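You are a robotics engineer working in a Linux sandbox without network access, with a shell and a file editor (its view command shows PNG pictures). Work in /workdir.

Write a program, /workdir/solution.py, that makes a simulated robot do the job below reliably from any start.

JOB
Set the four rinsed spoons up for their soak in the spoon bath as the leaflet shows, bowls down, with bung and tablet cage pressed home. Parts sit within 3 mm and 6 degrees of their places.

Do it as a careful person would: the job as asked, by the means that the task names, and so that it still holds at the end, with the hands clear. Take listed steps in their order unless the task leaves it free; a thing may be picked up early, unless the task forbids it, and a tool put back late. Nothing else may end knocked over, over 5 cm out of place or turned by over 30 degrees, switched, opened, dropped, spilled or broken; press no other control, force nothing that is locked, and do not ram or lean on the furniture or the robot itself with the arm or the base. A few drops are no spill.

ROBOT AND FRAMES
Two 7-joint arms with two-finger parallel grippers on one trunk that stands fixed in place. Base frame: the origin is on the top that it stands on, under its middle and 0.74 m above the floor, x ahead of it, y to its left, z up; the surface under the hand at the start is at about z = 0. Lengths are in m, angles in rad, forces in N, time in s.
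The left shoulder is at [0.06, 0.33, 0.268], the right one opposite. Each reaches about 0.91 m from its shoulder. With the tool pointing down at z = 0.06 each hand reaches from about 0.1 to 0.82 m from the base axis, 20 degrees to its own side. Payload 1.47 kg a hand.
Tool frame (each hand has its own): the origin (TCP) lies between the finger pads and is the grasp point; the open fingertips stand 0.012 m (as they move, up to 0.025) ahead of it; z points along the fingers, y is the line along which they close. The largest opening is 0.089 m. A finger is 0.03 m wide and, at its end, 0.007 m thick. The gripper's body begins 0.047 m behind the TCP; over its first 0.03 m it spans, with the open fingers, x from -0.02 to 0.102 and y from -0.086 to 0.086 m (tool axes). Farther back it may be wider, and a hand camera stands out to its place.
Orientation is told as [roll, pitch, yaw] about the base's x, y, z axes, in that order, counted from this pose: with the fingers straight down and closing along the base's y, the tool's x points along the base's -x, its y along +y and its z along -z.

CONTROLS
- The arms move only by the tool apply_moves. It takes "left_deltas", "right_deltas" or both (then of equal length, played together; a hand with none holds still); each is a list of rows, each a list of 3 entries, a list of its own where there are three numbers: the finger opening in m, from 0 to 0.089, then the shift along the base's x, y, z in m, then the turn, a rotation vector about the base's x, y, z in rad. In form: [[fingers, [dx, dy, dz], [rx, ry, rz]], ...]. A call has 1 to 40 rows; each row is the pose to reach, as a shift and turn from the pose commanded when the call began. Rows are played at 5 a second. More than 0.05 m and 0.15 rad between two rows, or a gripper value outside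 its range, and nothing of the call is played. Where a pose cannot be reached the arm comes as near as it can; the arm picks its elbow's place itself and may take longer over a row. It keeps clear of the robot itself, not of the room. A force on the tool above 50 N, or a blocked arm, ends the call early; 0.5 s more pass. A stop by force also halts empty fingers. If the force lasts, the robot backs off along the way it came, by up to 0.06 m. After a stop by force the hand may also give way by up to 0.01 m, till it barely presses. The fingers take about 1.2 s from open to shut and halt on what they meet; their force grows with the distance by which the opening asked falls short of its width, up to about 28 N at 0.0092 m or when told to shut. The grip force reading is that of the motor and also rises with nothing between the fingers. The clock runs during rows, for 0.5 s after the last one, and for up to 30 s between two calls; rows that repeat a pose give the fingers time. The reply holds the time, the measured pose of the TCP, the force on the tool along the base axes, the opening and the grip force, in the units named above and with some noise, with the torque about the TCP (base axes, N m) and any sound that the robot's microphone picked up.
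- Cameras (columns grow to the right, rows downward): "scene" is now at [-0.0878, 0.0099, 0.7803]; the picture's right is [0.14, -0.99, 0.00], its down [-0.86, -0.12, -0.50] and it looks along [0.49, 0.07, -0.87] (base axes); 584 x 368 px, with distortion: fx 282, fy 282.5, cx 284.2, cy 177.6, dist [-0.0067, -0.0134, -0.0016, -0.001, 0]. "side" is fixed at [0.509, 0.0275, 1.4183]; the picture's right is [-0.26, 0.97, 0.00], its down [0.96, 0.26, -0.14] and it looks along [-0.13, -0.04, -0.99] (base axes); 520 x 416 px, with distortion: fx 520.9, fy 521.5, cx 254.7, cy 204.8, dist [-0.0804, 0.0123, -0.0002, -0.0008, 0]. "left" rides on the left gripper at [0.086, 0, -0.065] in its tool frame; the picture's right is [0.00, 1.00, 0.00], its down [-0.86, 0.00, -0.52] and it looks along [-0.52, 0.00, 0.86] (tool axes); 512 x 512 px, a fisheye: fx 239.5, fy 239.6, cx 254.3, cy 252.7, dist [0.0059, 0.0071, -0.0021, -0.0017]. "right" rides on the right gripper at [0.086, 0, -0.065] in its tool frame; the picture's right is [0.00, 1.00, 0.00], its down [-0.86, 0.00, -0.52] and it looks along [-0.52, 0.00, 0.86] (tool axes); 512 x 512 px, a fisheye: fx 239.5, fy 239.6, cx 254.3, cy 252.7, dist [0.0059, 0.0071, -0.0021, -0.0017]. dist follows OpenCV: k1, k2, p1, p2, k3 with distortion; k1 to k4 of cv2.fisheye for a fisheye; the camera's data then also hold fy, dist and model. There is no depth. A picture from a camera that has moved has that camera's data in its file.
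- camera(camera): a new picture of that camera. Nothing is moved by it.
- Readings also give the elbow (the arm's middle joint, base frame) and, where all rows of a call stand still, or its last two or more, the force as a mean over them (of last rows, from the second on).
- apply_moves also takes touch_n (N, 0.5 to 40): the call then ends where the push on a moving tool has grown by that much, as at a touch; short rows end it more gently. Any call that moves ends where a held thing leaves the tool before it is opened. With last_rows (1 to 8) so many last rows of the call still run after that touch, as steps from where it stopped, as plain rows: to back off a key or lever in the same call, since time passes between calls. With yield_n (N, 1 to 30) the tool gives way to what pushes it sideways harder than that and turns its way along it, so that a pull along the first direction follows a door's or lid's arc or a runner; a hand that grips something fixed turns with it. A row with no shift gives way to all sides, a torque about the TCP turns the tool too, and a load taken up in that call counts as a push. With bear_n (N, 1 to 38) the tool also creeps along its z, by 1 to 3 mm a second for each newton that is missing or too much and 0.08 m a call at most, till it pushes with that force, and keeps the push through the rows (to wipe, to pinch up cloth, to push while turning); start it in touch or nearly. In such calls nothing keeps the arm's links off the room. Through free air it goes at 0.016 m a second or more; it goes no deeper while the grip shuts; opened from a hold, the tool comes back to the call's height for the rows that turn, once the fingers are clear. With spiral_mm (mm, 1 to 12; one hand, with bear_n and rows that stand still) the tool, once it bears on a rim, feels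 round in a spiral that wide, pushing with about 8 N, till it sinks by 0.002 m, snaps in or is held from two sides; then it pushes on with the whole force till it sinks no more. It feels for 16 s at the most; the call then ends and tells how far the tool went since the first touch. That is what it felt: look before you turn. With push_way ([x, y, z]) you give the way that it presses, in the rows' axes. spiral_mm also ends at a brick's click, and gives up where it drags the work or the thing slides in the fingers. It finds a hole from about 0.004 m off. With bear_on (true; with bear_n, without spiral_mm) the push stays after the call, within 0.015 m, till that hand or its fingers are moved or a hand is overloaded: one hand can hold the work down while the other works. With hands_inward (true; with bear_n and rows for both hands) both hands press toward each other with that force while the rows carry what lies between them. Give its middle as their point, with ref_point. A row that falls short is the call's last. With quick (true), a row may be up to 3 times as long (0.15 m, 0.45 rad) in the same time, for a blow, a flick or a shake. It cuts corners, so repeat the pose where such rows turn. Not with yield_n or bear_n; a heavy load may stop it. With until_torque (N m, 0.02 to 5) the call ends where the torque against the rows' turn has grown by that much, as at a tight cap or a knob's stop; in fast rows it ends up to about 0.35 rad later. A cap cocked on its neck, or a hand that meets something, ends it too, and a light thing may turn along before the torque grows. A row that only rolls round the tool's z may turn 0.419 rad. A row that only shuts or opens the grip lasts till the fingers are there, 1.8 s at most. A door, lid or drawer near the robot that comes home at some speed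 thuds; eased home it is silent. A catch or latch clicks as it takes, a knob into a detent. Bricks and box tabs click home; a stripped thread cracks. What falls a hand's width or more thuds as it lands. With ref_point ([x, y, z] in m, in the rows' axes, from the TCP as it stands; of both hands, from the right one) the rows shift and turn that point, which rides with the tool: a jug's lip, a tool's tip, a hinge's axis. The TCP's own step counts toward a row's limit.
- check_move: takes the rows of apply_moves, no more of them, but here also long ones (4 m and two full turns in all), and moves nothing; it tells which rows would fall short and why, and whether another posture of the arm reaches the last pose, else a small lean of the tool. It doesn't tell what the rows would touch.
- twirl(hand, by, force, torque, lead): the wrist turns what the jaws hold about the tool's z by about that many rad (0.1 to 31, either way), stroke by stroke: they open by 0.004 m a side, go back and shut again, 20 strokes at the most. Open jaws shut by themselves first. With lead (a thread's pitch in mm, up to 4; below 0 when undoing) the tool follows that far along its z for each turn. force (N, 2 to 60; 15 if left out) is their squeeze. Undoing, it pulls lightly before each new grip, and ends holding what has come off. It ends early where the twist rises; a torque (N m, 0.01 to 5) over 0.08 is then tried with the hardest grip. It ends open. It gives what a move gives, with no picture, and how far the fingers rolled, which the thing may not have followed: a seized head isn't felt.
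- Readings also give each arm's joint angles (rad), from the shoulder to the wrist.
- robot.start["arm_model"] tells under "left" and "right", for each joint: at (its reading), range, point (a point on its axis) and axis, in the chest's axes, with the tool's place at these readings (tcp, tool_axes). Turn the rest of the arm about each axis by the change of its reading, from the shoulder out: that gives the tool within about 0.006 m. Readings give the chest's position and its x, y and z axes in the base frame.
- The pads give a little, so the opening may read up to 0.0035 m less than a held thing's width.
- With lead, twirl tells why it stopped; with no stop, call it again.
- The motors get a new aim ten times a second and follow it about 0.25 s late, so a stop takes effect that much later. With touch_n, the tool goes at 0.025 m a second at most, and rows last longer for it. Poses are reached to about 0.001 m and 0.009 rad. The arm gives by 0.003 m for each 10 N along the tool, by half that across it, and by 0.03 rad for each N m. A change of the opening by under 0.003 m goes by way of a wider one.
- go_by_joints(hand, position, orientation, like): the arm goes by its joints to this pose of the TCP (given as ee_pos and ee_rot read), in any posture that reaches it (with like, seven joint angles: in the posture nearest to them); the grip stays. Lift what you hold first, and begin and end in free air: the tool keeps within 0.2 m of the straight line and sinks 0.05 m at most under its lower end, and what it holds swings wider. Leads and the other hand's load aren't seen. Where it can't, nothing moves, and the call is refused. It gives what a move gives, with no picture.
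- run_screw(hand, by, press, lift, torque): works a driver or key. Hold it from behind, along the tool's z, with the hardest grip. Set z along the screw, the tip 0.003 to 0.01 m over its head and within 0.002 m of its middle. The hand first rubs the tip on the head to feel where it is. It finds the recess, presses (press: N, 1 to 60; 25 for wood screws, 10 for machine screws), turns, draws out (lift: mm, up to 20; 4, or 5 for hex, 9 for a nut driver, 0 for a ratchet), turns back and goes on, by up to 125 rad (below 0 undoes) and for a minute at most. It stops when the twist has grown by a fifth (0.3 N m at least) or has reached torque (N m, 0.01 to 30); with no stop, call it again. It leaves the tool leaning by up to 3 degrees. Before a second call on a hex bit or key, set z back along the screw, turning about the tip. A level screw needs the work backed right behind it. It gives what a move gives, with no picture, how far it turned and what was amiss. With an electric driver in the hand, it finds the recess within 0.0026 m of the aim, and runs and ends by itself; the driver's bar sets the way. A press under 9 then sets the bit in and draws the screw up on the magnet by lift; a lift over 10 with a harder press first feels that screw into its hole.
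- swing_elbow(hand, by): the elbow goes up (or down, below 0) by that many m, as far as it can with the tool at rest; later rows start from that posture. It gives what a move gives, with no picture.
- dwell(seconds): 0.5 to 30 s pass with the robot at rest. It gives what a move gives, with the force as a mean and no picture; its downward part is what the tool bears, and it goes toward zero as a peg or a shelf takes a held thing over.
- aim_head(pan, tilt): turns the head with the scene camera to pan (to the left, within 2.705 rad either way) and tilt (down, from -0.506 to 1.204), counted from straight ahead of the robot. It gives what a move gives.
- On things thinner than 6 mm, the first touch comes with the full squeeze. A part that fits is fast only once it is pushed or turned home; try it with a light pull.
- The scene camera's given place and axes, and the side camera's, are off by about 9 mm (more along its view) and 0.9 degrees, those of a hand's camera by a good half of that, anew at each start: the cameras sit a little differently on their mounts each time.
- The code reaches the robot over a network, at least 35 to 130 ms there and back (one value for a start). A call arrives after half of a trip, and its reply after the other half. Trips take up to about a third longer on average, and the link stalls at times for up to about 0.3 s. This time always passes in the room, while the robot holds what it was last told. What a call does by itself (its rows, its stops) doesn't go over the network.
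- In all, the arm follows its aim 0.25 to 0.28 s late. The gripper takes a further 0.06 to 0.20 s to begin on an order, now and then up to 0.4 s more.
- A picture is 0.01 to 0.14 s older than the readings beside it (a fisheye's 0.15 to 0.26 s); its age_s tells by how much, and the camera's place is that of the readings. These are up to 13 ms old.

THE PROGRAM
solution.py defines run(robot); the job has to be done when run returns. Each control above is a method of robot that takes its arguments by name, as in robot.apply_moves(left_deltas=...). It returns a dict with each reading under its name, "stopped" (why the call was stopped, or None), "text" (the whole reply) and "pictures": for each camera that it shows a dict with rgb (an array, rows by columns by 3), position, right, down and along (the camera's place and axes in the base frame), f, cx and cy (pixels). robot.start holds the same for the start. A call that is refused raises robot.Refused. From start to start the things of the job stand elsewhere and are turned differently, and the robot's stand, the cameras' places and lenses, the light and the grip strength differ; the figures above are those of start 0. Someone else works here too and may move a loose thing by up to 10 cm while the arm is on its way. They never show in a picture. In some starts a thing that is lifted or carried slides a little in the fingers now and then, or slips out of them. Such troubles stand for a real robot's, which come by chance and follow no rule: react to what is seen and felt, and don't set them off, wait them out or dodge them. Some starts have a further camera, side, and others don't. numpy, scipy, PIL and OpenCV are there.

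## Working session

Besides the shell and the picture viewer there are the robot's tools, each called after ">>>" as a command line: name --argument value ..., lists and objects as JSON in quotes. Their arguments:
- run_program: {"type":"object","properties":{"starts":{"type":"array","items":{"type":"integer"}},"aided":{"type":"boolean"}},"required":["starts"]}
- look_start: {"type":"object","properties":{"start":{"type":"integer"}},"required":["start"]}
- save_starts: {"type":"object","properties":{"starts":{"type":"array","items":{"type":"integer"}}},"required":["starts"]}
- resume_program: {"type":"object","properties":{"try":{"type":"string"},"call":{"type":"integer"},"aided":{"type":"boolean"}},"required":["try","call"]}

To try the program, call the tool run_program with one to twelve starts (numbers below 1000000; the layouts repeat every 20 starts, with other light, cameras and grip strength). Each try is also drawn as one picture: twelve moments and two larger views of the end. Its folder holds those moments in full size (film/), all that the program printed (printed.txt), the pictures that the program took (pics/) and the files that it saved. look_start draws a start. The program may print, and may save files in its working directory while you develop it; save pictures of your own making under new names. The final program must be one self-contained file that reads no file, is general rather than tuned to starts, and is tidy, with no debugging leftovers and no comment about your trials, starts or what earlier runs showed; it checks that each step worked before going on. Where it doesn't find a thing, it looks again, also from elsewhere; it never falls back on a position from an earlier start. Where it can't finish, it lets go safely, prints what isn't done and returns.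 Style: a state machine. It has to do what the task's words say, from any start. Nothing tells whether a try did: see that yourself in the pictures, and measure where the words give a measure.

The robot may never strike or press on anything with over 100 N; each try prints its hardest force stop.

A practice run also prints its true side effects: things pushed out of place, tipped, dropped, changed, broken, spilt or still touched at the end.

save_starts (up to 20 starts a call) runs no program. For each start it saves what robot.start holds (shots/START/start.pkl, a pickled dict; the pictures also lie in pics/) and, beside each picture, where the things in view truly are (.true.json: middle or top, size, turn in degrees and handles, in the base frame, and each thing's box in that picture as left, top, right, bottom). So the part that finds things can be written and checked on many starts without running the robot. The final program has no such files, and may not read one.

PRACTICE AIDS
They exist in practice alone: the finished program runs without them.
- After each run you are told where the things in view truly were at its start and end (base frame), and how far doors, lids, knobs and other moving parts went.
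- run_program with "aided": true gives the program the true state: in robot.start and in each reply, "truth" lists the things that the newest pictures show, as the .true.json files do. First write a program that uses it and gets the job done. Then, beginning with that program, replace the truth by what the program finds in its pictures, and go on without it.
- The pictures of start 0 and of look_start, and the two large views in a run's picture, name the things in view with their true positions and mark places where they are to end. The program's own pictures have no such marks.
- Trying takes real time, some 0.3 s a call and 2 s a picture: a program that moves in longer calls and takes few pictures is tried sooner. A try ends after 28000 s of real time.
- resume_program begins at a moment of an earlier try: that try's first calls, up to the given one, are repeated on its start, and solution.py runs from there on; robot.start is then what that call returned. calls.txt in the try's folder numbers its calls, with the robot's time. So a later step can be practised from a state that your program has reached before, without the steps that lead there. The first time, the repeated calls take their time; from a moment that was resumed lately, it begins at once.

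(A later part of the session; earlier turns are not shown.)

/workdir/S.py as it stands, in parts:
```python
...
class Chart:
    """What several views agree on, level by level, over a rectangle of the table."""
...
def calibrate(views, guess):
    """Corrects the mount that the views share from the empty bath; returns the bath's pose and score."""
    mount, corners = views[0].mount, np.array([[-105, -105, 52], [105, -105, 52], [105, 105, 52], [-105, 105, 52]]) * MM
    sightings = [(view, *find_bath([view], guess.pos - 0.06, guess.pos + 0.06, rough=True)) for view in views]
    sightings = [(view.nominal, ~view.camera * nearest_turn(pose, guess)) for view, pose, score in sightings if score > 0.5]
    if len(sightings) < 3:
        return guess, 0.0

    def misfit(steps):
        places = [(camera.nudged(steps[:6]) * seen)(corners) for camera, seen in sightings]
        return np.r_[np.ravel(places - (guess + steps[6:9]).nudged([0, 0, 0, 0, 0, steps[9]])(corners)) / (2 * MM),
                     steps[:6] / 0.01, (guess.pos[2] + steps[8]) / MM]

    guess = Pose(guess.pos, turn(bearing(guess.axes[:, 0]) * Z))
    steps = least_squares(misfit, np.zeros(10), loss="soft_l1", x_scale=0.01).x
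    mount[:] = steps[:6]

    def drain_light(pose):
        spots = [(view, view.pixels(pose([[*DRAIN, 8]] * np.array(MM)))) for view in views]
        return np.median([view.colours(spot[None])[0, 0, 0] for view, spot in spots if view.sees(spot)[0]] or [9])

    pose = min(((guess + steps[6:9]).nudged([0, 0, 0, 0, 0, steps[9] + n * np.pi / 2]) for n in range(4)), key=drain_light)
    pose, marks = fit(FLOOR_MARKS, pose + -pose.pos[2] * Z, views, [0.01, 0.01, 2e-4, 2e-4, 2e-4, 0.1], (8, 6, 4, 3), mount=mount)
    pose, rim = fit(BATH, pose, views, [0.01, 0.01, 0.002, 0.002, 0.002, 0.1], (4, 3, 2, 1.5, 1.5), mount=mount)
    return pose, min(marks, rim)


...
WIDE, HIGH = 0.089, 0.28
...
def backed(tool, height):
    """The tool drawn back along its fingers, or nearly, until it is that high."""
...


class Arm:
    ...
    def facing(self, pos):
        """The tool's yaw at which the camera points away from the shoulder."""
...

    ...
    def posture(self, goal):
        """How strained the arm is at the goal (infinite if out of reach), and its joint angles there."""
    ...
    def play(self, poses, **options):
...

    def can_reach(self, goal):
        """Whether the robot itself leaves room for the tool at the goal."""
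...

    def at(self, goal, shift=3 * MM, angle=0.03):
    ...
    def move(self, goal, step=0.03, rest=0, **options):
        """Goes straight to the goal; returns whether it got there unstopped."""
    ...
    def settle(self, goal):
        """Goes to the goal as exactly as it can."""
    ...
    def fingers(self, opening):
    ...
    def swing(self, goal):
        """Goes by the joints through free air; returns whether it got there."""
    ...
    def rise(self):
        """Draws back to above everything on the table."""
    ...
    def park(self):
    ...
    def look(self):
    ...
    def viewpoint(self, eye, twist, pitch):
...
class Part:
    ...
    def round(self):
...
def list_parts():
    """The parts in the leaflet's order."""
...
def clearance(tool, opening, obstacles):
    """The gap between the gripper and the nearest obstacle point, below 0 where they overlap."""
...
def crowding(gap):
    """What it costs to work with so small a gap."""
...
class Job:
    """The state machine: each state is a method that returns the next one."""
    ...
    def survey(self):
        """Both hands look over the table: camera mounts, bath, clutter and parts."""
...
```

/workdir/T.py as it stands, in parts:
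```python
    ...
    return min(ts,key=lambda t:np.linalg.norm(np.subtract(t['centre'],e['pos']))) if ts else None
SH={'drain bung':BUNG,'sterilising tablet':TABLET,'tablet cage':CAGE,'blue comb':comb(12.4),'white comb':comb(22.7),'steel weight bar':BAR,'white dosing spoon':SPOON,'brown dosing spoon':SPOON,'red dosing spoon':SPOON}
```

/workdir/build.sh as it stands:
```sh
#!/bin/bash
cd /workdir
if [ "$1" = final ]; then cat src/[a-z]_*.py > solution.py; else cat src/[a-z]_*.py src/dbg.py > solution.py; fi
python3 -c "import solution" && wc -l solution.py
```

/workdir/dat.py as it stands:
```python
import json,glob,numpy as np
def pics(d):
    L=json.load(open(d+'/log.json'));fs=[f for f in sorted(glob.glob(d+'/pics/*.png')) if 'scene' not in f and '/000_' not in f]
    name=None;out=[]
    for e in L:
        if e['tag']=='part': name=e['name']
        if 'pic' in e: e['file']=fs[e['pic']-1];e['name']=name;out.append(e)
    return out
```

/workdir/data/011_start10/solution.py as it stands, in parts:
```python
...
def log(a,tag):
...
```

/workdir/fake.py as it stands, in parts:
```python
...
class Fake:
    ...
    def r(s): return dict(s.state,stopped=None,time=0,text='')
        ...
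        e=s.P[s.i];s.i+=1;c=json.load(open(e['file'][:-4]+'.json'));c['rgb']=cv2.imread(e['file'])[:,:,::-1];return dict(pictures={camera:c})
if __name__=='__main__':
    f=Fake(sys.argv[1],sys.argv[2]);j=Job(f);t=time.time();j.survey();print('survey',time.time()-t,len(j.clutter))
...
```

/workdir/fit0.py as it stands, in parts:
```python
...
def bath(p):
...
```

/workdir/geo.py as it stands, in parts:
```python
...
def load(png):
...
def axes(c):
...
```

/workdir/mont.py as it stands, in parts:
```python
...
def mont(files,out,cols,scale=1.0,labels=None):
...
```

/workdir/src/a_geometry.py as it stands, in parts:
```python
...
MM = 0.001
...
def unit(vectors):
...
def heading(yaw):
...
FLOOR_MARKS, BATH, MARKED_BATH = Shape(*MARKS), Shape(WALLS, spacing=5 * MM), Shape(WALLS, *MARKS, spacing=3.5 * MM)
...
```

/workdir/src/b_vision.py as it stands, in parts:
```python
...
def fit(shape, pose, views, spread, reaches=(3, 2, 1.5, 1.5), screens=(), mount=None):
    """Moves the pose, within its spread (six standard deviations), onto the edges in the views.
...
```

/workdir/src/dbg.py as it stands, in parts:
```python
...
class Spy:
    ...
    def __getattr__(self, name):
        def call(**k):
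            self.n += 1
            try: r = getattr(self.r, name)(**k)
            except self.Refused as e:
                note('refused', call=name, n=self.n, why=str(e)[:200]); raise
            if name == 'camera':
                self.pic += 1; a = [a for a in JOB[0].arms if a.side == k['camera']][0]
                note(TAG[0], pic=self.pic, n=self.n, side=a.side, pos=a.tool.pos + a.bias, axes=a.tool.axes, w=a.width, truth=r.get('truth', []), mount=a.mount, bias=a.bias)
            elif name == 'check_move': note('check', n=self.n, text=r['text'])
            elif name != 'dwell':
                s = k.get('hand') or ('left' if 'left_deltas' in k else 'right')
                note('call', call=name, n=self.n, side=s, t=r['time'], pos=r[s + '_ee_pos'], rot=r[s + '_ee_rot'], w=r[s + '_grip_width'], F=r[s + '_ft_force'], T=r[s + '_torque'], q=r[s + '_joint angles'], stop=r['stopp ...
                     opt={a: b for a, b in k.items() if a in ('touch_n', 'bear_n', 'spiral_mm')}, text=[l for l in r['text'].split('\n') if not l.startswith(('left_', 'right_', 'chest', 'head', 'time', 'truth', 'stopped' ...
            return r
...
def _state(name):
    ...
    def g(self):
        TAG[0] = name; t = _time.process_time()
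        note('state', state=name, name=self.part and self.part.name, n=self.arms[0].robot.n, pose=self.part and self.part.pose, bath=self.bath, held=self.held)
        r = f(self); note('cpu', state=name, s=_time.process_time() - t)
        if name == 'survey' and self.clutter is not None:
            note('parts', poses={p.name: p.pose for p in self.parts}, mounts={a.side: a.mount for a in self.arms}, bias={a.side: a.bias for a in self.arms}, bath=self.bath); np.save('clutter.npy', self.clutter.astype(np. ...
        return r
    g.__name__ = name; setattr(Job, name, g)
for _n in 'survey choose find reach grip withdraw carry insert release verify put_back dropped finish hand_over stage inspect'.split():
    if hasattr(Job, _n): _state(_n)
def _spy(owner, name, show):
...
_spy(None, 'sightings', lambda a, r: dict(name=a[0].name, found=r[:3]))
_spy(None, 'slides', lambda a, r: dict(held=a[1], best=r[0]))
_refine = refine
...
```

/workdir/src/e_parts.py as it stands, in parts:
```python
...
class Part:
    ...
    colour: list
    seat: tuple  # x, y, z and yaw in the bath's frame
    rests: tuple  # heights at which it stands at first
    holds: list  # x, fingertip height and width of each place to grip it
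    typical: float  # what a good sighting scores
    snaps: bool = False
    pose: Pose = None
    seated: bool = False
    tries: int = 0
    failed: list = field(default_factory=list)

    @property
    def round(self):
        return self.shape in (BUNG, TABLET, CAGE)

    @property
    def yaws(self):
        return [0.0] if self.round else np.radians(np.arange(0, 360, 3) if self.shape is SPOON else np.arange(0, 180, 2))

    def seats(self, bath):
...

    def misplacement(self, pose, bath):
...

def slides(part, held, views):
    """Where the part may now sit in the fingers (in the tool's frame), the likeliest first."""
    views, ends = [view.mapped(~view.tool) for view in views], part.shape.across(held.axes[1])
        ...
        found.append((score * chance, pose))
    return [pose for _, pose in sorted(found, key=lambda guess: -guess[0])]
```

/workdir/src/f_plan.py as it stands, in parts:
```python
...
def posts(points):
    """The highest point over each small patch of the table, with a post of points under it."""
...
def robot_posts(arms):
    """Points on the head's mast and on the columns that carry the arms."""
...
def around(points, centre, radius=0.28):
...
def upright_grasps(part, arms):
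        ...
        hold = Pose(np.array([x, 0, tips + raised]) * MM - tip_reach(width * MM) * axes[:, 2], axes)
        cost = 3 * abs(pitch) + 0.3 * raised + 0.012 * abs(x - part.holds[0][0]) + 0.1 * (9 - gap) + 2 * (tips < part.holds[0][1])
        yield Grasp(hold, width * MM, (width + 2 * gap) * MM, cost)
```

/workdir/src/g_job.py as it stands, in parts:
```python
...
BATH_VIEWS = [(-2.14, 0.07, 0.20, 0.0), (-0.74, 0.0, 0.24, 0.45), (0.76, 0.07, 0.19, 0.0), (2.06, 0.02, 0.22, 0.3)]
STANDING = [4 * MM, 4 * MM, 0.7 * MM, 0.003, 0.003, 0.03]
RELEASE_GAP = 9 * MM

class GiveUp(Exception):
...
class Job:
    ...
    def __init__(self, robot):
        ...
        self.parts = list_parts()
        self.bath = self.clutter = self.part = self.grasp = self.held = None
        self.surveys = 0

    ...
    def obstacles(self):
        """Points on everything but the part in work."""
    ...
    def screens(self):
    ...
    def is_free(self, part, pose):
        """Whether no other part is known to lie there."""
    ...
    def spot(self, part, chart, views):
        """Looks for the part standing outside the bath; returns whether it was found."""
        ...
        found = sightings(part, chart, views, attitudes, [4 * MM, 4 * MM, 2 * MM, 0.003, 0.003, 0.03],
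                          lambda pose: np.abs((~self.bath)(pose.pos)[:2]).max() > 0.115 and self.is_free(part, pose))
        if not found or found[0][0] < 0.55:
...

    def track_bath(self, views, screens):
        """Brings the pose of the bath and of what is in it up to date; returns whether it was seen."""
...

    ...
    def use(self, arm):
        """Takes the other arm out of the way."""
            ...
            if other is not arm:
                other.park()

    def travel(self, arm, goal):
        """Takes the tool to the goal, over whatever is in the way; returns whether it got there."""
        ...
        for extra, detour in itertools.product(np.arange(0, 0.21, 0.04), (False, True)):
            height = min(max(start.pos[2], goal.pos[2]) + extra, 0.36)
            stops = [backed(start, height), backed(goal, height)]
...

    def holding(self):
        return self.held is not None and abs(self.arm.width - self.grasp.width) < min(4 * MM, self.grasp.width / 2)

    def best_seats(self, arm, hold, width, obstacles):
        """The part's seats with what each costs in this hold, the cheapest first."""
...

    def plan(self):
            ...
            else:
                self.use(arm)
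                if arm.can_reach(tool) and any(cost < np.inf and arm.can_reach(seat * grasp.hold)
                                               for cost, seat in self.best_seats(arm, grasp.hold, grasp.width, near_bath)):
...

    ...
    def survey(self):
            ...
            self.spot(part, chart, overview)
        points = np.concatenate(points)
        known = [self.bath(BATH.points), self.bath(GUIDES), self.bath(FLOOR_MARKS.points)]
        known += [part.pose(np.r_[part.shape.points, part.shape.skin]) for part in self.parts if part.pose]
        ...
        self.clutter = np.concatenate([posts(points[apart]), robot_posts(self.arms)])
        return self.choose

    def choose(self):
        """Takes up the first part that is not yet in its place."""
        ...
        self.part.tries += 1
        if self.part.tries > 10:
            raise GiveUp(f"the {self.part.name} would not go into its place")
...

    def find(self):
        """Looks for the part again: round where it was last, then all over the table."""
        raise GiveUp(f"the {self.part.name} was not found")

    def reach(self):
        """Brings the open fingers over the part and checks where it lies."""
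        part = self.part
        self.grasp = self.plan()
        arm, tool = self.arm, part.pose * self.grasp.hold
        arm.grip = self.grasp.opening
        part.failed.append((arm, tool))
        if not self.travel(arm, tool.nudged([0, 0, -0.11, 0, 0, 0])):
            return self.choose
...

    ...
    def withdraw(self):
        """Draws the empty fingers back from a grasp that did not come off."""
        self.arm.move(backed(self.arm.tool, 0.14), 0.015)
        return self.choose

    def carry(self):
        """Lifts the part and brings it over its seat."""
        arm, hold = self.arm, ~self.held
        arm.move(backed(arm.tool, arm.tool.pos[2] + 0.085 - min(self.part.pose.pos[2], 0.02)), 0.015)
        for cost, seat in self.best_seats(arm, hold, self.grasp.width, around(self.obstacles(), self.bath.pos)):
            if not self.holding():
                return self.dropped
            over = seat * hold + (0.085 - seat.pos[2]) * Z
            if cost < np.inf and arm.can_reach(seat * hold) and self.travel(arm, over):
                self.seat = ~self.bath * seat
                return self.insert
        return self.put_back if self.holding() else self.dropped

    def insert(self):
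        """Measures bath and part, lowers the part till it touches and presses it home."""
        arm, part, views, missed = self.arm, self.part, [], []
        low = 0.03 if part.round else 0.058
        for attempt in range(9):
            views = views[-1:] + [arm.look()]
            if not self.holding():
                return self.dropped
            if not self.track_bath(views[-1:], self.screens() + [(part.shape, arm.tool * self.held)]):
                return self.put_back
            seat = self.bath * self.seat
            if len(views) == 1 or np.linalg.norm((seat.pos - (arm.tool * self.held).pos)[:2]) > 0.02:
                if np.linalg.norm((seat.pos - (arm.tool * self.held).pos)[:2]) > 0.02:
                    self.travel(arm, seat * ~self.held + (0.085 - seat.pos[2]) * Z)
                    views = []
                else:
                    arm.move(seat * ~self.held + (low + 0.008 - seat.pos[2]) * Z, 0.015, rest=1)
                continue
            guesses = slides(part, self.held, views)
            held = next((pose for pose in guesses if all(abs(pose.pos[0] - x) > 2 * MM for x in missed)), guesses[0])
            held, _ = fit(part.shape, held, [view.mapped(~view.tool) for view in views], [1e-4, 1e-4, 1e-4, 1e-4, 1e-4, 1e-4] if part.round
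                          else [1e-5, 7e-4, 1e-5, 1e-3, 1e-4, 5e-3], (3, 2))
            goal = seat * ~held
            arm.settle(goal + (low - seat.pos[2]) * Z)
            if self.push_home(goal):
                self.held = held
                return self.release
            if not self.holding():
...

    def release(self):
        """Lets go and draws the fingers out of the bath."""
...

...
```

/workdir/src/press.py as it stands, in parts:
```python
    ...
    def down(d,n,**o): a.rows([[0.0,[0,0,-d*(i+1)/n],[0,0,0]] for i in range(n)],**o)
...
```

```bash
cd /workdir; cat > t_clut.py <<'E'
from fake import *
f=Fake('data/012_start4','4');j=Job(f)
_r=S.relief;PT=[]
def rr(v):
    p=_r(v);PT.append(p);return p
S.relief=rr
j.survey()
pickle.dump(dict(pts=np.concatenate(PT),bath=j.bath,parts={p.name:p.pose for p in j.parts}),open('/tmp/cl.pkl','wb'))
E
python3 t_clut.py; cat > t_clut2.py <<'E'
from T import *
D=pickle.load(open('/tmp/cl.pkl','rb'));pts=D['pts'];parts=list_parts()
for p in parts:p.pose=D['parts'][p.name]
known=[D['bath'](BATH.points)]+[p.pose(np.r_[p.shape.points,p.shape.skin]) for p in parts]
d=cKDTree(np.concatenate(known)*[1,1,.5]).query(pts*[1,1,.5])[0]
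ims=[]
for nm in('white spoon','blue comb'):
    p=D['parts'][nm];q=(~p)(pts)*1000+[0,0,p.pos[2]*1000];m=(np.abs(q[:,:2])<200).all(1)
    im=np.full((800+240,800,3),255,np.uint8)
    for k in known:
        for u in (~p)(k)*1000: cv2.circle(im,(int(400+2*u[0]),int(400-2*u[1])),1,(200,200,200),-1)
    for u,dd in sorted(zip(q[m].tolist(),d[m]),key=lambda a:a[0][2]):
        if dd>.009:
            c=cv2.applyColorMap(np.uint8([[min(255,u[2]*4)]]),cv2.COLORMAP_JET)[0,0].tolist()
            cv2.circle(im,(int(400+2*u[0]),int(400-2*u[1])),2,c,-1)
            if abs(u[0])<100: cv2.circle(im,(int(400+2*u[1]),int(1030-2*u[2])),1,c,-1)
    ims.append(im)
mont(ims,'/tmp/a.png',2)
E
python3 t_clut2.py
```

```text
(no output)
```

View /tmp/a.png

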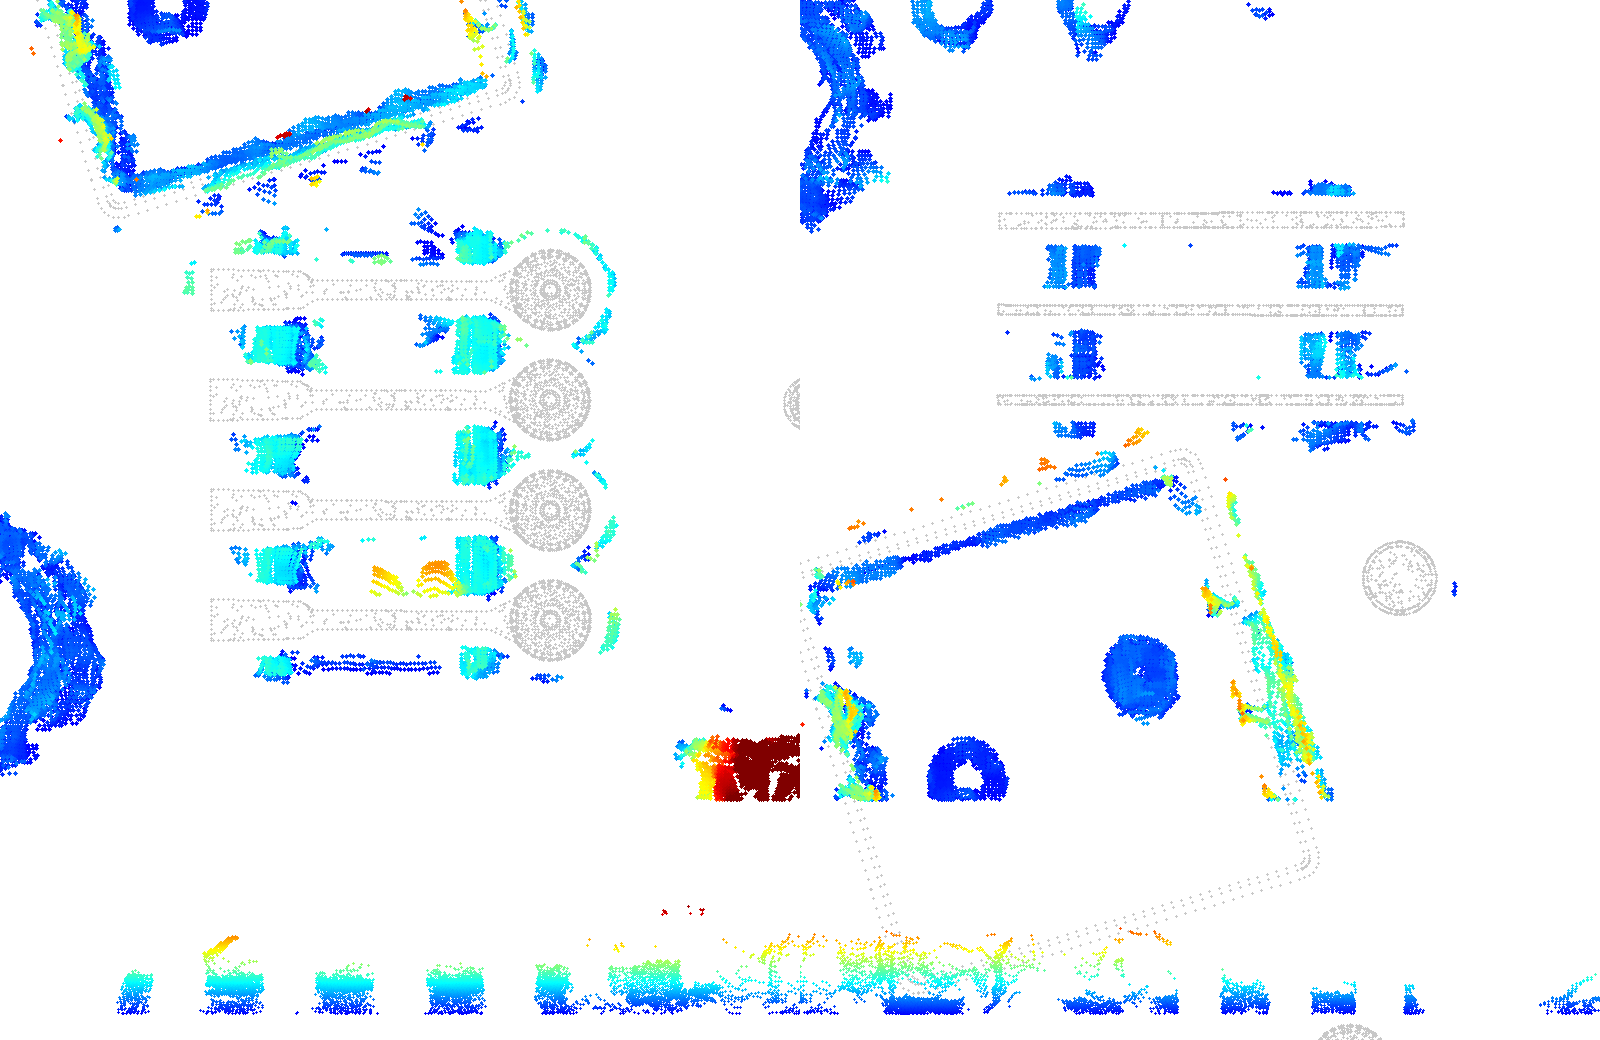

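```bash
cd /workdir; python3 - <<'E'
import re
p='src/g_job.py';s=open(p).read()
old=s[s.index("        points = np.concatenate(points)\n        known"):s.index("        return self.choose\n\n    def choose")]
s=s.replace(old,"""        self.clutter = np.concatenate([posts(self.unexplained(np.concatenate(points))), robot_posts(self.arms)])
""")
s=s.replace("    def track_bath(self, views, screens):",'''    def unexplained(self, points):
        """Those of the stereo points that belong neither to the bath nor to a part or its rack."""
        ours = np.abs((~self.bath)(points)[:, :2]).max(1) < 0.13
        for part in self.parts:
            if part.pose:
                ours |= cKDTree(part.pose(part.shape.skin)[:, :2]).query(points[:, :2])[0] < (12 if part.round else 27) * MM
        return points[~ours | (points[:, 2] > 0.068)]

    def track_bath(self, views, screens):''')
old=s[s.index("    def carry(self):"):s.index("    def release(self):")]
s=s.replace(old,'''    def carry(self):
        """Lifts the part and brings it over its seat."""
        arm, hold = self.arm, ~self.held
        self.part.tries += 1
        lift = HOVER - (arm.tool * self.held).pos[2]
        arm.move(arm.tool + lift * Z if self.in_bath(arm.tool) else backed(arm.tool, arm.tool.pos[2] + lift), 0.015)
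        for cost, seat in self.best_seats(arm, hold, self.grasp.width, around(self.obstacles(), self.bath.pos)):
            self.seat = ~self.bath * seat
            if self.holding() and cost < np.inf and arm.can_reach(seat * hold) and self.travel(arm, self.over_seat(HOVER)):
                return self.align if self.part.tries < MOST_TRIES else self.put_back
        return self.put_back if self.holding() else self.dropped

    def align(self):
        """Measures the bath, and the part in the fingers, from two heights."""
        arm, part, views = self.arm, self.part, []
        for height in (HOVER, part.hover + 8 * MM):
            if not arm.at(self.over_seat(height)):
                arm.move(self.over_seat(height), 0.015, rest=1)
            views.append(arm.look())
            if not self.holding():
                return self.dropped
            if not self.track_bath(views[-1:], self.screens() + [(part.shape, arm.tool * self.held)]):
                return self.put_back
            if not arm.at(self.over_seat(height), 0.02, 0.3):
                return self.carry
        self.held = held_pose(part, self.held, views)
        return self.insert

    def insert(self):
        """Lowers the part till it bears, and presses it home if it is one that snaps in."""
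        arm, part = self.arm, self.part
        aside = (self.bath * self.seat).axes[:, 0] * SEARCH[part.misses % len(SEARCH)] * MM
        goal = self.bath * self.seat * ~self.held + aside
        arm.settle(self.over_seat(part.hover) + aside)
        arm.move(goal + -6 * MM * Z, 0.003, touch_n=4)
        heard, short = str(arm.reply.get("heard")), arm.tool.pos[2] - goal.pos[2]
        home = short < (2 if part.round else 4) * MM
        if part.snaps and short < 8 * MM:
            heard += str(arm.play([arm.tool] * 8, bear_n=11, push_way=[0, 0, -1]).get("heard"))
            home = "snap" in heard
        if not self.holding():
            return self.dropped
        part.misses += not home
        return self.release if home else self.carry

''')
s=s.replace("    def best_seats(self",'''    def in_bath(self, pose):
        return np.abs((~self.bath)(pose.pos)[:2]).max() < 0.11

    def over_seat(self, height):
        """The tool's pose with the held part over its seat and the part's foot at that height."""
        seat = self.bath * self.seat
        return seat * ~self.held + (height - seat.pos[2]) * Z

    def best_seats(self''')
s=s.replace("RELEASE_GAP = 9 * MM","RELEASE_GAP, HOVER, MOST_TRIES = 9 * MM, 0.085, 16\n# Offsets in mm along a part, tried in turn when it catches on the way down.\nSEARCH = (0, 0, 1.3, -1.3, 2.6, -2.6)")
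s=s.replace("self.part.tries > 10","self.part.tries > MOST_TRIES")
s=s.replace("lambda pose: np.abs((~self.bath)(pose.pos)[:2]).max() > 0.115 and self.is_free(part, pose))","lambda pose: not self.in_bath(pose) and self.is_free(part, pose))")
s=s.replace("self.part = self.grasp = self.held = None","self.part = self.grasp = self.held = self.seat = None")
open(p,'w').write(s)
p='src/e_parts.py';s=open(p).read()
s=s.replace("    tries: int = 0\n","    tries: int = 0\n    misses: int = 0\n")
s=s.replace("    @property\n    def yaws",'''    @property
    def hover(self):
        """A height of its foot at which it is still clear of its seat."""
        return 0.03 if self.round else 0.058

    @property
    def yaws''')
s=s.replace('''def slides(part, held, views):
    """Where the part may now sit in the fingers (in the tool's frame), the likeliest first."""''','''def held_pose(part, held, views):
    """Where the part sits in the tool's frame, now that it may have slid in the fingers."""''')
s=s.replace('''    return [pose for _, pose in sorted(found, key=lambda guess: -guess[0])]''','''    _, pose = max(found, key=lambda guess: guess[0])
    return pose if part.round else fit(part.shape, pose, views, [1e-5, 7e-4, 1e-5, 1e-3, 1e-4, 5e-3], (3, 2))[0]''')
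open(p,'w').write(s)
p='src/f_plan.py';s=open(p).read()
s=s.replace("cost = 3 * abs(pitch) +","cost = (3 if part.round else 5) * abs(pitch) +")
open(p,'w').write(s)
p='src/dbg.py';s=open(p).read()
s=s.replace("withdraw carry insert","withdraw carry align insert")
s=re.sub(r"_spy\(Job, 'push_home'.*\n","",s)
s=s.replace("_spy(None, 'slides', lambda a, r: dict(held=a[1], best=r[0]))","_spy(None, 'held_pose', lambda a, r: dict(held=a[1], best=r))")
s=s.replace("held=self.held)","held=self.held, seat=self.seat)")
s=s.replace("stop=r['stopped'], heard=r.get('heard'),","stop=r['stopped'], heard=r.get('heard'),")
open(p,'w').write(s)
E
./build.sh; python3 fake.py data/012_start4 4; python3 - <<'E'
import json
L=json.load(open('/workdir/data/011_start4/log.json'))
for e in L:
    if e.get('truth'): print(e['truth'][0]);break
E
```

```text
1246 solution.py
survey 29.492414236068726 33158
bung [ 489.19 -209.56    0.  ] right yaw 1.06 pitch 0.00 [ 0.    0.   33.19] 0.0337 gap 11.0 0.3 0.0
tablet [320.3  394.64   0.  ] left yaw 1.29 pitch -0.20 [-1.38 -4.8  29.65] 0.040600000000000004 gap 5.9 0.3 0.0
tablet cage [383.44  90.67   0.  ] left yaw -2.99 pitch 0.00 [ 0.   0.  28.4] 0.0545 gap 25.4 11.0 0.0
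blue comb [283.52 179.81   4.  ] right yaw 0.00 pitch 0.00 [40.    0.   36.81] 0.0227 gap 14.1 0.3 0.0
white comb [283.97 224.75   4.  ] left yaw 3.14 pitch 0.00 [ 0.    0.   36.81] 0.0227 gap 12.8 0.5 0.0
white spoon [ 283.52 -207.83   23.  ] left yaw 0.00 pitch -0.20 [ 7.53  0.   24.13] 0.027100000000000003 gap 9.5 0.8 0.3
first brown spoon [ 283.81 -152.93   23.  ] right yaw -3.14 pitch 0.00 [12.5   0.   24.63] 0.027100000000000003 gap 11.7 0.1 0.0
second brown spoon [ 284.01 -317.97   23.  ] right yaw -3.14 pitch 0.00 [12.5   0.   24.63] 0.027100000000000003 gap 23.1 0.1 0.0
red spoon [ 283.84 -263.03   23.  ] right yaw 3.14 pitch 0.00 [12.5   0.   24.63] 0.027100000000000003 gap 34.0 0.2 0.0
weight bar [284.12 269.63   4.  ] left yaw -3.14 pitch 0.00 [ 0.    0.   38.99] 0.0261 gap 34.0 0.1 0.0
{'name': 'spoon bath', 'centre': [0.208, 0.02, 0.026], 'size': [0.21, 0.214, 0.052], 'yaw': 17.0, 'tilt': 0, 'foot_top_z': [0.0, 0.052]}
```

```bash
cd /workdir; cat > lv.py <<'E'
"""log viewer: lv.py dir [from_n to_n] ; brief by default"""
import sys,json,glob,numpy as np,cv2
np.set_printoptions(linewidth=200,suppress=True,precision=1)
NAMES={'bung':'drain bung','tablet':'sterilising tablet','tablet cage':'tablet cage','blue comb':'blue comb','white comb':'white comb','white spoon':'white dosing spoon','first brown spoon':'brown dosing spoon','second brown spoon':'brown dosing spoon','red spoon':'red dosing spoon','weight bar':'steel weight bar'}
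def find(a):
    g=sorted(glob.glob(f'/workdir/runs/*{a}')+glob.glob(f'/workdir/data/*{a}'),key=lambda s:s.split('/')[-1]);return g[-1]
def mm(v): return np.array(v)*1000
def yaw(p): a=np.array(p['axes']);return np.degrees(np.arctan2(a[1,0],a[0,0]))
def tilt(p): return np.degrees(np.arccos(min(1,np.array(p['axes'])[2,2])))
def ps(p): return 'None' if not p else f"{mm(p['pos'])} y{yaw(p):.1f} t{tilt(p):.1f}"
def load(d):
    L=json.load(open(d+'/log.json'));fs=[f for f in sorted(glob.glob(d+'/pics/*.png')) if 'scene' not in f and '/000_' not in f and 'side' not in f]
    name=None
    for e in L:
        if e['tag']=='state': name=e['name']
        if 'pic' in e: e['file']=fs[e['pic']-1] if e['pic']<=len(fs) else None
        e['part']=name
    return L
def brief(L):
    line='';cur=0
    for e in L:
        t=e['tag']
        if t=='state':
            if e['name']!=cur and e['state']!='choose':
                print(line);cur=e['name'];line=f"{cur}@{e['n']}:"
            if e['state']!='choose': line+=' '+e['state']
        elif t=='plan':
            a=np.array(e['tool']['axes']);line+=f"({e['side'][0]} p{np.arcsin(a[2,0]):.1f} x{e['hold']['pos'][0]*1000:.0f} g{e['gap']*1000:.0f})"
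        elif t=='held_pose':
            dd=mm(e['best']['pos'])-mm(e['held']['pos']);line+=f"{dd}"
        elif t=='refine': line+=f" {e['score']:.2f}"
        elif t=='call' and e['stop'] and 'touch' not in str(e['stop']): line+=f" !{e['n']}:{str(e['stop'])[:25]}"
        elif t=='call' and e['heard']: line+=f" <{str(e['heard'])[:14]}>"
        elif t=='refused': line+=f" refused{e['n']}"
        elif t=='track_bath' and not e['ok']: line+=' nobath'
    print(line)
def full(L,a,b):
    n=0
    for e in L:
        n=e.get('n',n);t=e['tag']
        if not a<=n<=b: continue
        if 'pic' in e:
            ts=[u for u in e['truth'] if u['name'] in(NAMES.get(e['part']),'spoon bath')]
            print(n,'pic',e['pic'],e['side'][0],*[f"| {u['name'][:9]} {mm(u['centre'])} y{u['yaw']} t{u['tilt']} f{u['foot_top_z'][0]*1000:.0f}" for u in ts])
        elif t=='state': print(n,'==',e['state'],e['name'],ps(e['pose']) if e['state'] in('reach','grip','find','choose') else '')
        elif t=='call': print(n,e['call'][:5],e['side'][0],f"t{e['t']:.0f}",mm(e['pos']),np.round(e['rot'],2).tolist(),f"w{e['w']*1000:.1f}",np.array(e['F']),*[x for x in(e['opt'],e['stop'] and str(e['stop'])[:30],e['heard']) if x],*[x[:90] for x in e['text'] if x and 'short' in x])
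        elif t=='check': print(n,'check',e['text'][:70].replace('\n',' '))
        elif t=='refused': print(n,'refused',e['why'][:100])
        elif t=='refine': print('   refine',e['name'],ps(e['pose']),f"{e['score']:.2f}")
        elif t=='track_bath': print('   bath',e['ok'],ps(e['bath']))
        elif t=='held_pose': print('   held',mm(e['held']['pos']),mm(e['best']['pos']))
        elif t=='plan': print('   plan',e['side'],mm(e['tool']['pos']),mm(e['hold']['pos']),f"gap {e['gap']*1000:.0f}")
        elif t=='sightings': print('   sight',e['name'],*[f"| {q:.2f} {ps(p)}" for q,p in e['found'][:2]])
        elif t not in('cpu','parts'): print('  ',t,{k:v for k,v in e.items() if k not in('tag','part')})
if __name__=='__main__':
    L=load(find(sys.argv[1]))
    full(L,int(sys.argv[2]),int(sys.argv[3])) if len(sys.argv)>2 else brief(L)
E
./build.sh
```

```text
1246 solution.py
```

>>> run_program --starts '[0]' --aided true

```text
start 0: the program ran to its end; ended at 176 s after 129 calls; force stops 0; side effects: none; picture: runs/015_start0/film.png
truly, at the start (base frame, m): spoon bath middle [0.282, 0.022, 0.026], turned -107.0 degrees; sterilising tablet middle [0.466, -0.031, 0.007], turned -120.0 degrees; blue comb middle [0.334, 0.18, 0.021], turned 0.0 degrees; white comb middle [0.334, 0.225, 0.021], turned 0.0 degrees; steel weight bar middle [0.367, 0.308, 0.019], turned -15.0 degrees; white dosing spoon middle [0.334, -0.207, 0.034], turned 0.0 degrees; brown dosing spoon middle [0.334, -0.317, 0.034], turned 0.0 degrees; brown dosing spoon middle [0.334, -0.152, 0.034], turned 0.0 degrees; red dosing spoon middle [0.334, -0.262, 0.034], turned 0.0 degrees; drain bung middle [0.515, -0.161, 0.008], turned 136.0 degrees; tablet cage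 middle [0.591, 0.338, 0.009], turned 83.0 degrees; handle board middle [0.449, 0.435, 0.089], turned 0.0 degrees; short divider middle [0.449, 0.475, 0.037], turned 0.0 degrees; short divider middle [0.449, 0.515, 0.037], turned 0.0 degrees; green bottle cap middle [0.286, 0.38, 0.008], turned 90.0 degrees; green bottle cap middle [0.286, 0.45, 0.008], turned 90.0 degrees
truly, at the end (base frame, m): spoon bath middle [0.282, 0.022, 0.026], turned -107.0 degrees; sterilising tablet middle [0.466, -0.031, 0.007], turned -120.0 degrees; blue comb middle [0.334, 0.18, 0.021], turned 0.0 degrees; white comb middle [0.334, 0.225, 0.021], turned 0.0 degrees; steel weight bar middle [0.367, 0.308, 0.019], turned -15.0 degrees; white dosing spoon middle [0.334, -0.207, 0.034], turned 0.0 degrees; brown dosing spoon middle [0.334, -0.317, 0.034], turned 0.0 degrees; brown dosing spoon middle [0.334, -0.152, 0.034], turned 0.0 degrees; red dosing spoon middle [0.334, -0.262, 0.034], turned 0.0 degrees; drain bung middle [0.519, -0.086, 0.008], turned 151.0 degrees; tablet cage middle [0.591, 0.338, 0.009], turned 83.0 degrees; spoon soak leaflet middle [0.669, 0.04, 0.133], turned -93.0 degrees; red gift box left lid wing middle [0.32, -0.455, 0.002], turned to 0.0 degrees (shut 90.0, open 0.0); red gift box lid middle [0.317, -0.57, 0.002], turned to -0.0 degrees (shut 90.0, open 0.0); red gift box left back ear middle [0.228, -0.444, 0.002], turned to 0.0 degrees (shut 90.0, open 0.0); red gift box back wall middle [0.228, -0.57, 0.002], turned to -0.0 degrees (shut 90.0, open 0.0)
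truly, parts that move: red gift box left lid wing turns from 90 (shut) to 0 (open) degrees: 0 at the start, 0 to 0 on the way, 0 at the end; red gift box lid turns from 90 (shut) to 0 (open) degrees: -0 at the start, -0 to -0 on the way, -0 at the end; red gift box left back ear turns from 90 (shut) to 0 (open) degrees: 0 at the start, 0 to 0 on the way, 0 at the end; red gift box back wall turns from 90 (shut) to 0 (open) degrees: -0 at the start, -0 to -0 on the way, -0 at the end; red gift box lid flap turns from 90 (shut) to 0 (open) degrees: 0 at the start, 0 to 0 on the way, 0 at the end; red gift box left side turns from 90 (shut) to 0 (open) degrees: 0 at the start, 0 to 0 on the way, 0 at the end
Stopped: the bung was not found. Not in place: bung, tablet, tablet cage, blue comb, white comb, white spoon, first brown spoon, second brown spoon, red spoon, weight bar
```

```bash
cd /workdir; python3 lv.py 015_start0; python3 lv.py 015_start0 115 130; python3 - <<'E'
from lv import *
L=load(find('015_start0'))
for e in L:
    if 'pic' in e:
        ts=[t for t in e['truth'] if t['name']=='drain bung']
        if ts: print(e['pic'],ts[0]['centre'],end='; ')
    if e['tag']=='parts':
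        for k,v in e['poses'].items(): print(k,ps(v))
        print(ps(e['bath']),e['mounts'],e['bias'])
    if e['tag']=='cpu': print(e)
E
```

```text
None@0: survey
bung@101: reach(r p0.0 x0 g17) 0.57 0.60 grip withdraw reach(l p-0.0 x0 g26) 0.01 find
115 apply r t159 [ 515.1 -161.6   32.9] [0.0, -0.0, -0.43] w0.1 [-0.3  0.8 -0.6]
116 apply r t159 [ 515.1 -161.6   32.9] [0.0, -0.0, -0.43] w0.1 [ 0.3 -0.5  1. ]
117 apply r t161 [ 515.1 -161.6   32.9] [0.0, -0.0, -0.43] w33.9 [0.3 0.6 0.6]
117 == withdraw bung 
118 apply r t163 [ 516.3 -165.1  140.6] [0.0, -0.0, -0.43] w33.9 [ 0.6 -0.6  0.5]
118 == choose bung [ 515.3 -162.1   -0.7] y0.0 t0.0
118 == reach bung [ 515.3 -162.1   -0.7] y0.0 t0.0
119 apply r t165 [ 514.  -164.2  280.4] [0.0, -0.0, -0.43] w33.9 [ 0.  -0.4 -1.1]
120 go_by r t166 [ 299.8 -500.5  360.7] [-0.0, 0.0, -1.9] w33.9 [-0.5  0.1  0. ]
121 check every row is in reach
122 check every row is in reach
   plan left [ 515.3 -162.1   32.5] [ 0.   0.  33.2] gap 26
123 apply l t171 [ 503.  -116.6  359.9] [0.0, 0.0, -0.04] w33.6 [ 0.2 -0.4  0.6] left hand out of reach, approached as far as the arm can: row 17 (row 17: the arm is stret
124 apply l t171 [ 502.7 -116.5  360.2] [0.0, -0.0, -0.04] w33.6 [ 0.6 -0.5 -0.6]
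125 go_by l t173 [ 515.  -162.5  199.6] [-0.0, 0.0, -0.17] w33.6 [-0.4 -0.7 -0.1]
126 apply l t174 [ 514.5 -159.8  142.7] [0.0, -0.0, -0.17] w33.6 [ 0.5 -0.1  0.4]
128 pic 35 l | spoon bat [282.  22.  26.] y-107.0 t0 f0 | drain bun [519. -86.   8.] y151.0 t0 f0
   refine bung [ 515.7 -160.9   -0.7] y0.0 t0.0 0.01
129 apply l t176 [ 514.6 -162.6  141.4] [0.0, -0.0, -0.17] w33.6 [-0.3  0.7 -0.2]
129 == find bung [ 515.3 -162.1   -0.7] y0.0 t0.0
1 [0.515, -0.161, 0.008]; 2 [0.515, -0.161, 0.008]; 3 [0.515, -0.161, 0.008]; 4 [0.515, -0.161, 0.008]; 5 [0.515, -0.161, 0.008]; 6 [0.515, -0.161, 0.008]; 7 [0.515, -0.161, 0.008]; 8 [0.515, -0.161, 0.008]; 9 [0.515, -0.161, 0.008]; 10 [0.515, -0.161, 0.008]; 11 [0.515, -0.161, 0.008]; 12 [0.515, -0.161, 0.008]; 13 [0.515, -0.161, 0.008]; 14 [0.515, -0.161, 0.008]; 15 [0.515, -0.161, 0.008]; 16 [0.515, -0.161, 0.008]; 17 [0.515, -0.161, 0.008]; 18 [0.515, -0.161, 0.008]; 19 [0.515, -0.161, 0.008]; 20 [0.515, -0.161, 0.008]; 21 [0.515, -0.161, 0.008]; 22 [0.515, -0.161, 0.008]; 23 [0.515, -0.161, 0.008]; 24 [0.515, -0.161, 0.008]; 25 [0.515, -0.161, 0.008]; 26 [0.515, -0.161, 0.008]; 27 [0.515, -0.161, 0.008]; 28 [0.515, -0.161, 0.008]; 29 [0.515, -0.161, 0.008]; 30 [0.515, -0.161, 0.008]; 31 [0.515, -0.161, 0.008]; 32 [0.515, -0.161, 0.008]; {'tag': 'cpu', 'state': 'survey', 's': 29.429922421, 'part': None}
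bung [ 515.8 -161.7    0. ] y0.0 t0.0
tablet [465.4 -31.9   0. ] y-0.0 t0.0
tablet cage [590.  337.8   0. ] y84.0 t0.0
blue comb [333.7 180.4   4. ] y-0.0 t0.0
white comb [333.8 225.1   4. ] y-0.0 t0.0
white spoon [ 333.4 -208.    23. ] y0.1 t0.0
first brown spoon [ 333.4 -153.    23. ] y-0.0 t0.0
second brown spoon [ 333.4 -318.2   23. ] y-0.0 t0.0
red spoon [ 333.4 -263.2   23. ] y0.0 t0.0
weight bar [367.4 308.5   0. ] y165.5 t0.0
[282.3  21.4   0. ] y-107.0 t0.2 {'left': [-0.0029617526146825425, -0.0021945228384231135, -0.007550801619855543, -0.004964548066338497, -0.002006830994065776, 0.003653453089794586], 'right': [0.00012259173885768737, -0.0008847356720745595, 0.003294305876057495, -0.00902042718145739, -0.004292297084253695, 0.005597480149132954]} {'left': [-0.0, -0.0, -0.0006538763921893218], 'right': [0.0, 0.0, 0.00043793473566782886]}
{'tag': 'cpu', 'state': 'choose', 's': 3.251200000065069e-05, 'part': None}
33 [0.515, -0.161, 0.008]; 34 [0.515, -0.161, 0.008]; {'tag': 'cpu', 'state': 'reach', 's': 0.36198672499999773, 'part': 'bung'}
{'tag': 'cpu', 'state': 'grip', 's': 0.013873037999999838, 'part': 'bung'}
{'tag': 'cpu', 'state': 'withdraw', 's': 0.0028337070000006293, 'part': 'bung'}
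{'tag': 'cpu', 'state': 'choose', 's': 2.4053000000634484e-05, 'part': 'bung'}
35 [0.519, -0.086, 0.008]; {'tag': 'cpu', 'state': 'reach', 's': 0.44037759500000107, 'part': 'bung'}
```

```bash
cd /workdir; python3 - <<'E'
p='src/g_job.py';s=open(p).read()
old=s[s.index("    def find(self):"):s.index("    def reach(self):")]
s=s.replace(old,'''    def find(self):
        """Looks for the part again: round where it was last, then all over the table."""
        part = self.part
        last, part.pose = (part.pose or self.bath).pos, None
        places = [last, last, *sorted(SEARCH_PLACES, key=lambda place: np.linalg.norm(place - last))]
        for number, place in enumerate(places):
            views = self.look_round(place, side_on=number == 1)
            if views and self.spot(part, Chart(views, place - 0.2, place + 0.2), views):
                return self.choose
        raise GiveUp(f"the {part.name} was not found")

''')
s=s.replace("    def holding(self):",'''    def look_round(self, place, side_on=False):
        """Three views from over the place, a few centimetres apart, by the arm that gets there best."""
        obstacles, options = around(self.obstacles(), place, 0.4), []
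        for arm, twist, height, inward in itertools.product(self.arms, (0, -1.3, 1.3), (0.25, 0.33), (0, 0.07, 0.14)):
            eye = (place + inward * unit(MIDDLE - place)) * [1, 1, 0] + height * Z
            eye -= 0.03 * heading(arm.facing(eye) + twist * arm.outward + np.pi)
            poses = [arm.viewpoint(eye, twist, 0.45) + shift for shift in (0.025 * (X + Y), 0.025 * (X - Y), -0.025 * (X + Y))]
            cost = crowding(min(clearance(pose, WIDE, obstacles) for pose in poses) - 15 * MM) + 4 * (height + inward)
            options.append((cost + np.linalg.norm(eye - arm.shoulder) + 0.5 * (side_on != bool(twist)), arm, poses))
        for _, arm, poses in sorted(options, key=lambda option: option[0])[:8]:
            if arm.posture(poses[0])[0] < 3 and self.use(arm).can_reach(poses[0]) and self.travel(arm, poses[0]):
                arm.grip = WIDE
                return [arm.look() for pose in poses if arm.move(pose, rest=1)]
        return []

    def holding(self):''')
s=s.replace('''                other.park()
''','''                other.park()
        return arm
''')
s=s.replace('''                self.use(arm)
                if arm.can_reach(tool) and any(''','''                if self.use(arm).can_reach(tool) and any(''')
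s=s.replace('''        self.arm.move(backed(self.arm.tool, 0.14), 0.015)
        return self.choose''','''        self.arm.move(backed(self.arm.tool, 0.14), 0.015)
        return self.find''')
s=s.replace("STANDING = ","MIDDLE = np.array([0.36, 0.0, 0.0])\nSEARCH_PLACES = [np.array([x, y, 0]) for x in (0.25, 0.5) for y in (-0.38, -0.13, 0.13, 0.38)]\nSTANDING = ")
s=s.replace("height = min(max(start.pos[2], goal.pos[2]) + extra, 0.36)","height = min(goal.pos[2] + 0.02 + extra, 0.36) if start.pos[2] > goal.pos[2] + 0.1 else max(start.pos[2], goal.pos[2]) + extra") if False else s
open(p,'w').write(s)
E
grep -n "def travel" -A26 src/g_job.py
```

```text
95:    def travel(self, arm, goal):
96-        """Takes the tool to the goal, over whatever is in the way; returns whether it got there."""
97-        obstacles = self.obstacles()
98-        load = self.held(some(self.part.shape.points, 80)) if self.held else None
99-        tree, start, routes = cKDTree(obstacles), arm.tool, []
100-        open_place = np.array([max(0.34, min(start.pos[0], goal.pos[0])), (start.pos[1] + goal.pos[1]) / 2])
101-        for extra, detour in itertools.product(np.arange(0, 0.21, 0.04), (False, True)):
102-            height = min(max(start.pos[2], goal.pos[2]) + extra, 0.36)
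103-            stops = [backed(start, height), backed(goal, height)]
104-            if detour:
105-                stops[1:1] = [Pose([*open_place, height], stop.axes) for stop in stops]
106-            poses = [pose for a, b in zip(stops, stops[1:]) for pose in arm.path(a, b, 0.025)]
107-            gaps = [clearance(pose, arm.width, obstacles) for pose in [stops[0], *poses]]
108-            if load is not None:
109-                gaps = np.minimum(gaps, [tree.query(pose(load), distance_upper_bound=0.04)[0].min() for pose in [stops[0], *poses]])
110-            routes.append((crowding(min(gaps) - 6 * MM) + 3 * extra + 0.3 * detour, stops))
111-            if min(routes, key=lambda route: route[0])[0] <= 3 * extra + 0.3 * detour:
112-                break
113-        for stop in [*min(routes, key=lambda route: route[0])[1], goal]:
114-            if not arm.at(stop) and not arm.move(stop, 0.025 if self.held else 0.04):
115-                break
116-        if not arm.at(goal, 8 * MM, 0.06) and not arm.reply["stopped"] and (self.holding() or not self.held):
117-            arm.move(backed(arm.tool, 0.2))
118-            return arm.swing(backed(goal, 0.2)) and arm.move(goal)
119-        return arm.at(goal, 8 * MM, 0.06)
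120-
121-    def look_round(self, place, side_on=False):
```

```bash
cd /workdir; python3 - <<'E'
p='src/g_job.py';s=open(p).read()
s=s.replace("np.arange(0, 0.21, 0.04), (False, True)):\n            height = min(max(start.pos[2], goal.pos[2]) + extra, 0.36)","np.arange(0, 0.25, 0.04), (False, True)):\n            height = min(max(min(start.pos[2], 0.22), goal.pos[2]) + extra, 0.36)")
s=s.replace('''            arm.move(backed(arm.tool, 0.2))
            return arm.swing(backed(goal, 0.2)) and arm.move(goal)''','''            arm.rise()
            return any(arm.swing(backed(goal, height)) for height in (HIGH, 0.2)) and arm.move(goal)''')
open(p,'w').write(s)
E
./build.sh
```

```text
1270 solution.py
```

>>> run_program --starts '[0]' --aided true

```text
start 0: the program ran to its end; ended at 718 s after 606 calls; force stops 1, the hardest at 54 N; side effects: sk bar is still touched; picture: runs/016_start0/film.png
truly, at the start (base frame, m): spoon bath middle [0.282, 0.022, 0.026], turned -107.0 degrees; sterilising tablet middle [0.466, -0.031, 0.007], turned -120.0 degrees; blue comb middle [0.334, 0.18, 0.021], turned 0.0 degrees; white comb middle [0.334, 0.225, 0.021], turned 0.0 degrees; steel weight bar middle [0.367, 0.308, 0.019], turned -15.0 degrees; white dosing spoon middle [0.334, -0.207, 0.034], turned 0.0 degrees; brown dosing spoon middle [0.334, -0.317, 0.034], turned 0.0 degrees; brown dosing spoon middle [0.334, -0.152, 0.034], turned 0.0 degrees; red dosing spoon middle [0.334, -0.262, 0.034], turned 0.0 degrees; drain bung middle [0.515, -0.161, 0.008], turned 136.0 degrees; tablet cage middle [0.591, 0.338, 0.009], turned 83.0 degrees; handle board middle [0.449, 0.435, 0.089], turned 0.0 degrees; short divider middle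 [0.449, 0.475, 0.037], turned 0.0 degrees; short divider middle [0.449, 0.515, 0.037], turned 0.0 degrees; green bottle cap middle [0.286, 0.38, 0.008], turned 90.0 degrees; green bottle cap middle [0.286, 0.45, 0.008], turned 90.0 degrees
truly, at the end (base frame, m): spoon bath middle [0.278, 0.024, 0.026], turned -107.0 degrees; sterilising tablet middle [0.276, 0.074, 0.013], turned 178.0 degrees; blue comb middle [0.31, 0.014, 0.023], turned -107.0 degrees; white comb middle [0.214, 0.043, 0.023], turned -107.0 degrees; steel weight bar middle [0.262, 0.029, 0.105], turned -107.0 degrees; white dosing spoon middle [0.296, 0.091, 0.036], turned -17.0 degrees; brown dosing spoon middle [0.27, 0.001, 0.036], turned -17.0 degrees; brown dosing spoon middle [0.285, 0.045, 0.036], turned -17.0 degrees; red dosing spoon middle [0.257, -0.042, 0.036], turned -17.0 degrees; drain bung middle [0.272, -0.026, 0.015], turned 51.0 degrees; tablet cage middle [0.276, 0.075, 0.015], turned 73.0 degrees; red gift box left lid wing middle [0.32, -0.455, 0.002], turned to 0.0 degrees (shut 90.0, open 0.0); red gift box lid middle [0.317, -0.57, 0.002], turned to -0.0 degrees (shut 90.0, open 0.0); green bottle cap middle [0.286, 0.38, 0.008], turned 90.0 degrees; red gift box left back ear middle [0.228, -0.444, 0.002], turned to 0.0 degrees (shut 90.0, open 0.0); yellow bottle cap middle [0.214, 0.38, 0.008], turned 90.0 degrees
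truly, parts that move: red gift box left lid wing turns from 90 (shut) to 0 (open) degrees: 0 at the start, 0 to 0 on the way, 0 at the end; red gift box lid turns from 90 (shut) to 0 (open) degrees: -0 at the start, -0 to -0 on the way, -0 at the end; red gift box left back ear turns from 90 (shut) to 0 (open) degrees: 0 at the start, 0 to 0 on the way, 0 at the end; red gift box back wall turns from 90 (shut) to 0 (open) degrees: -0 at the start, -0 to -0 on the way, -0 at the end; red gift box lid flap turns from 90 (shut) to 0 (open) degrees: 0 at the start, 0 to 0 on the way, 0 at the end; red gift box left side turns from 90 (shut) to 0 (open) degrees: 0 at the start, 0 to 0 on the way, 0 at the end
Stopped: the weight bar would not go into its place. Not in place: weight bar
```

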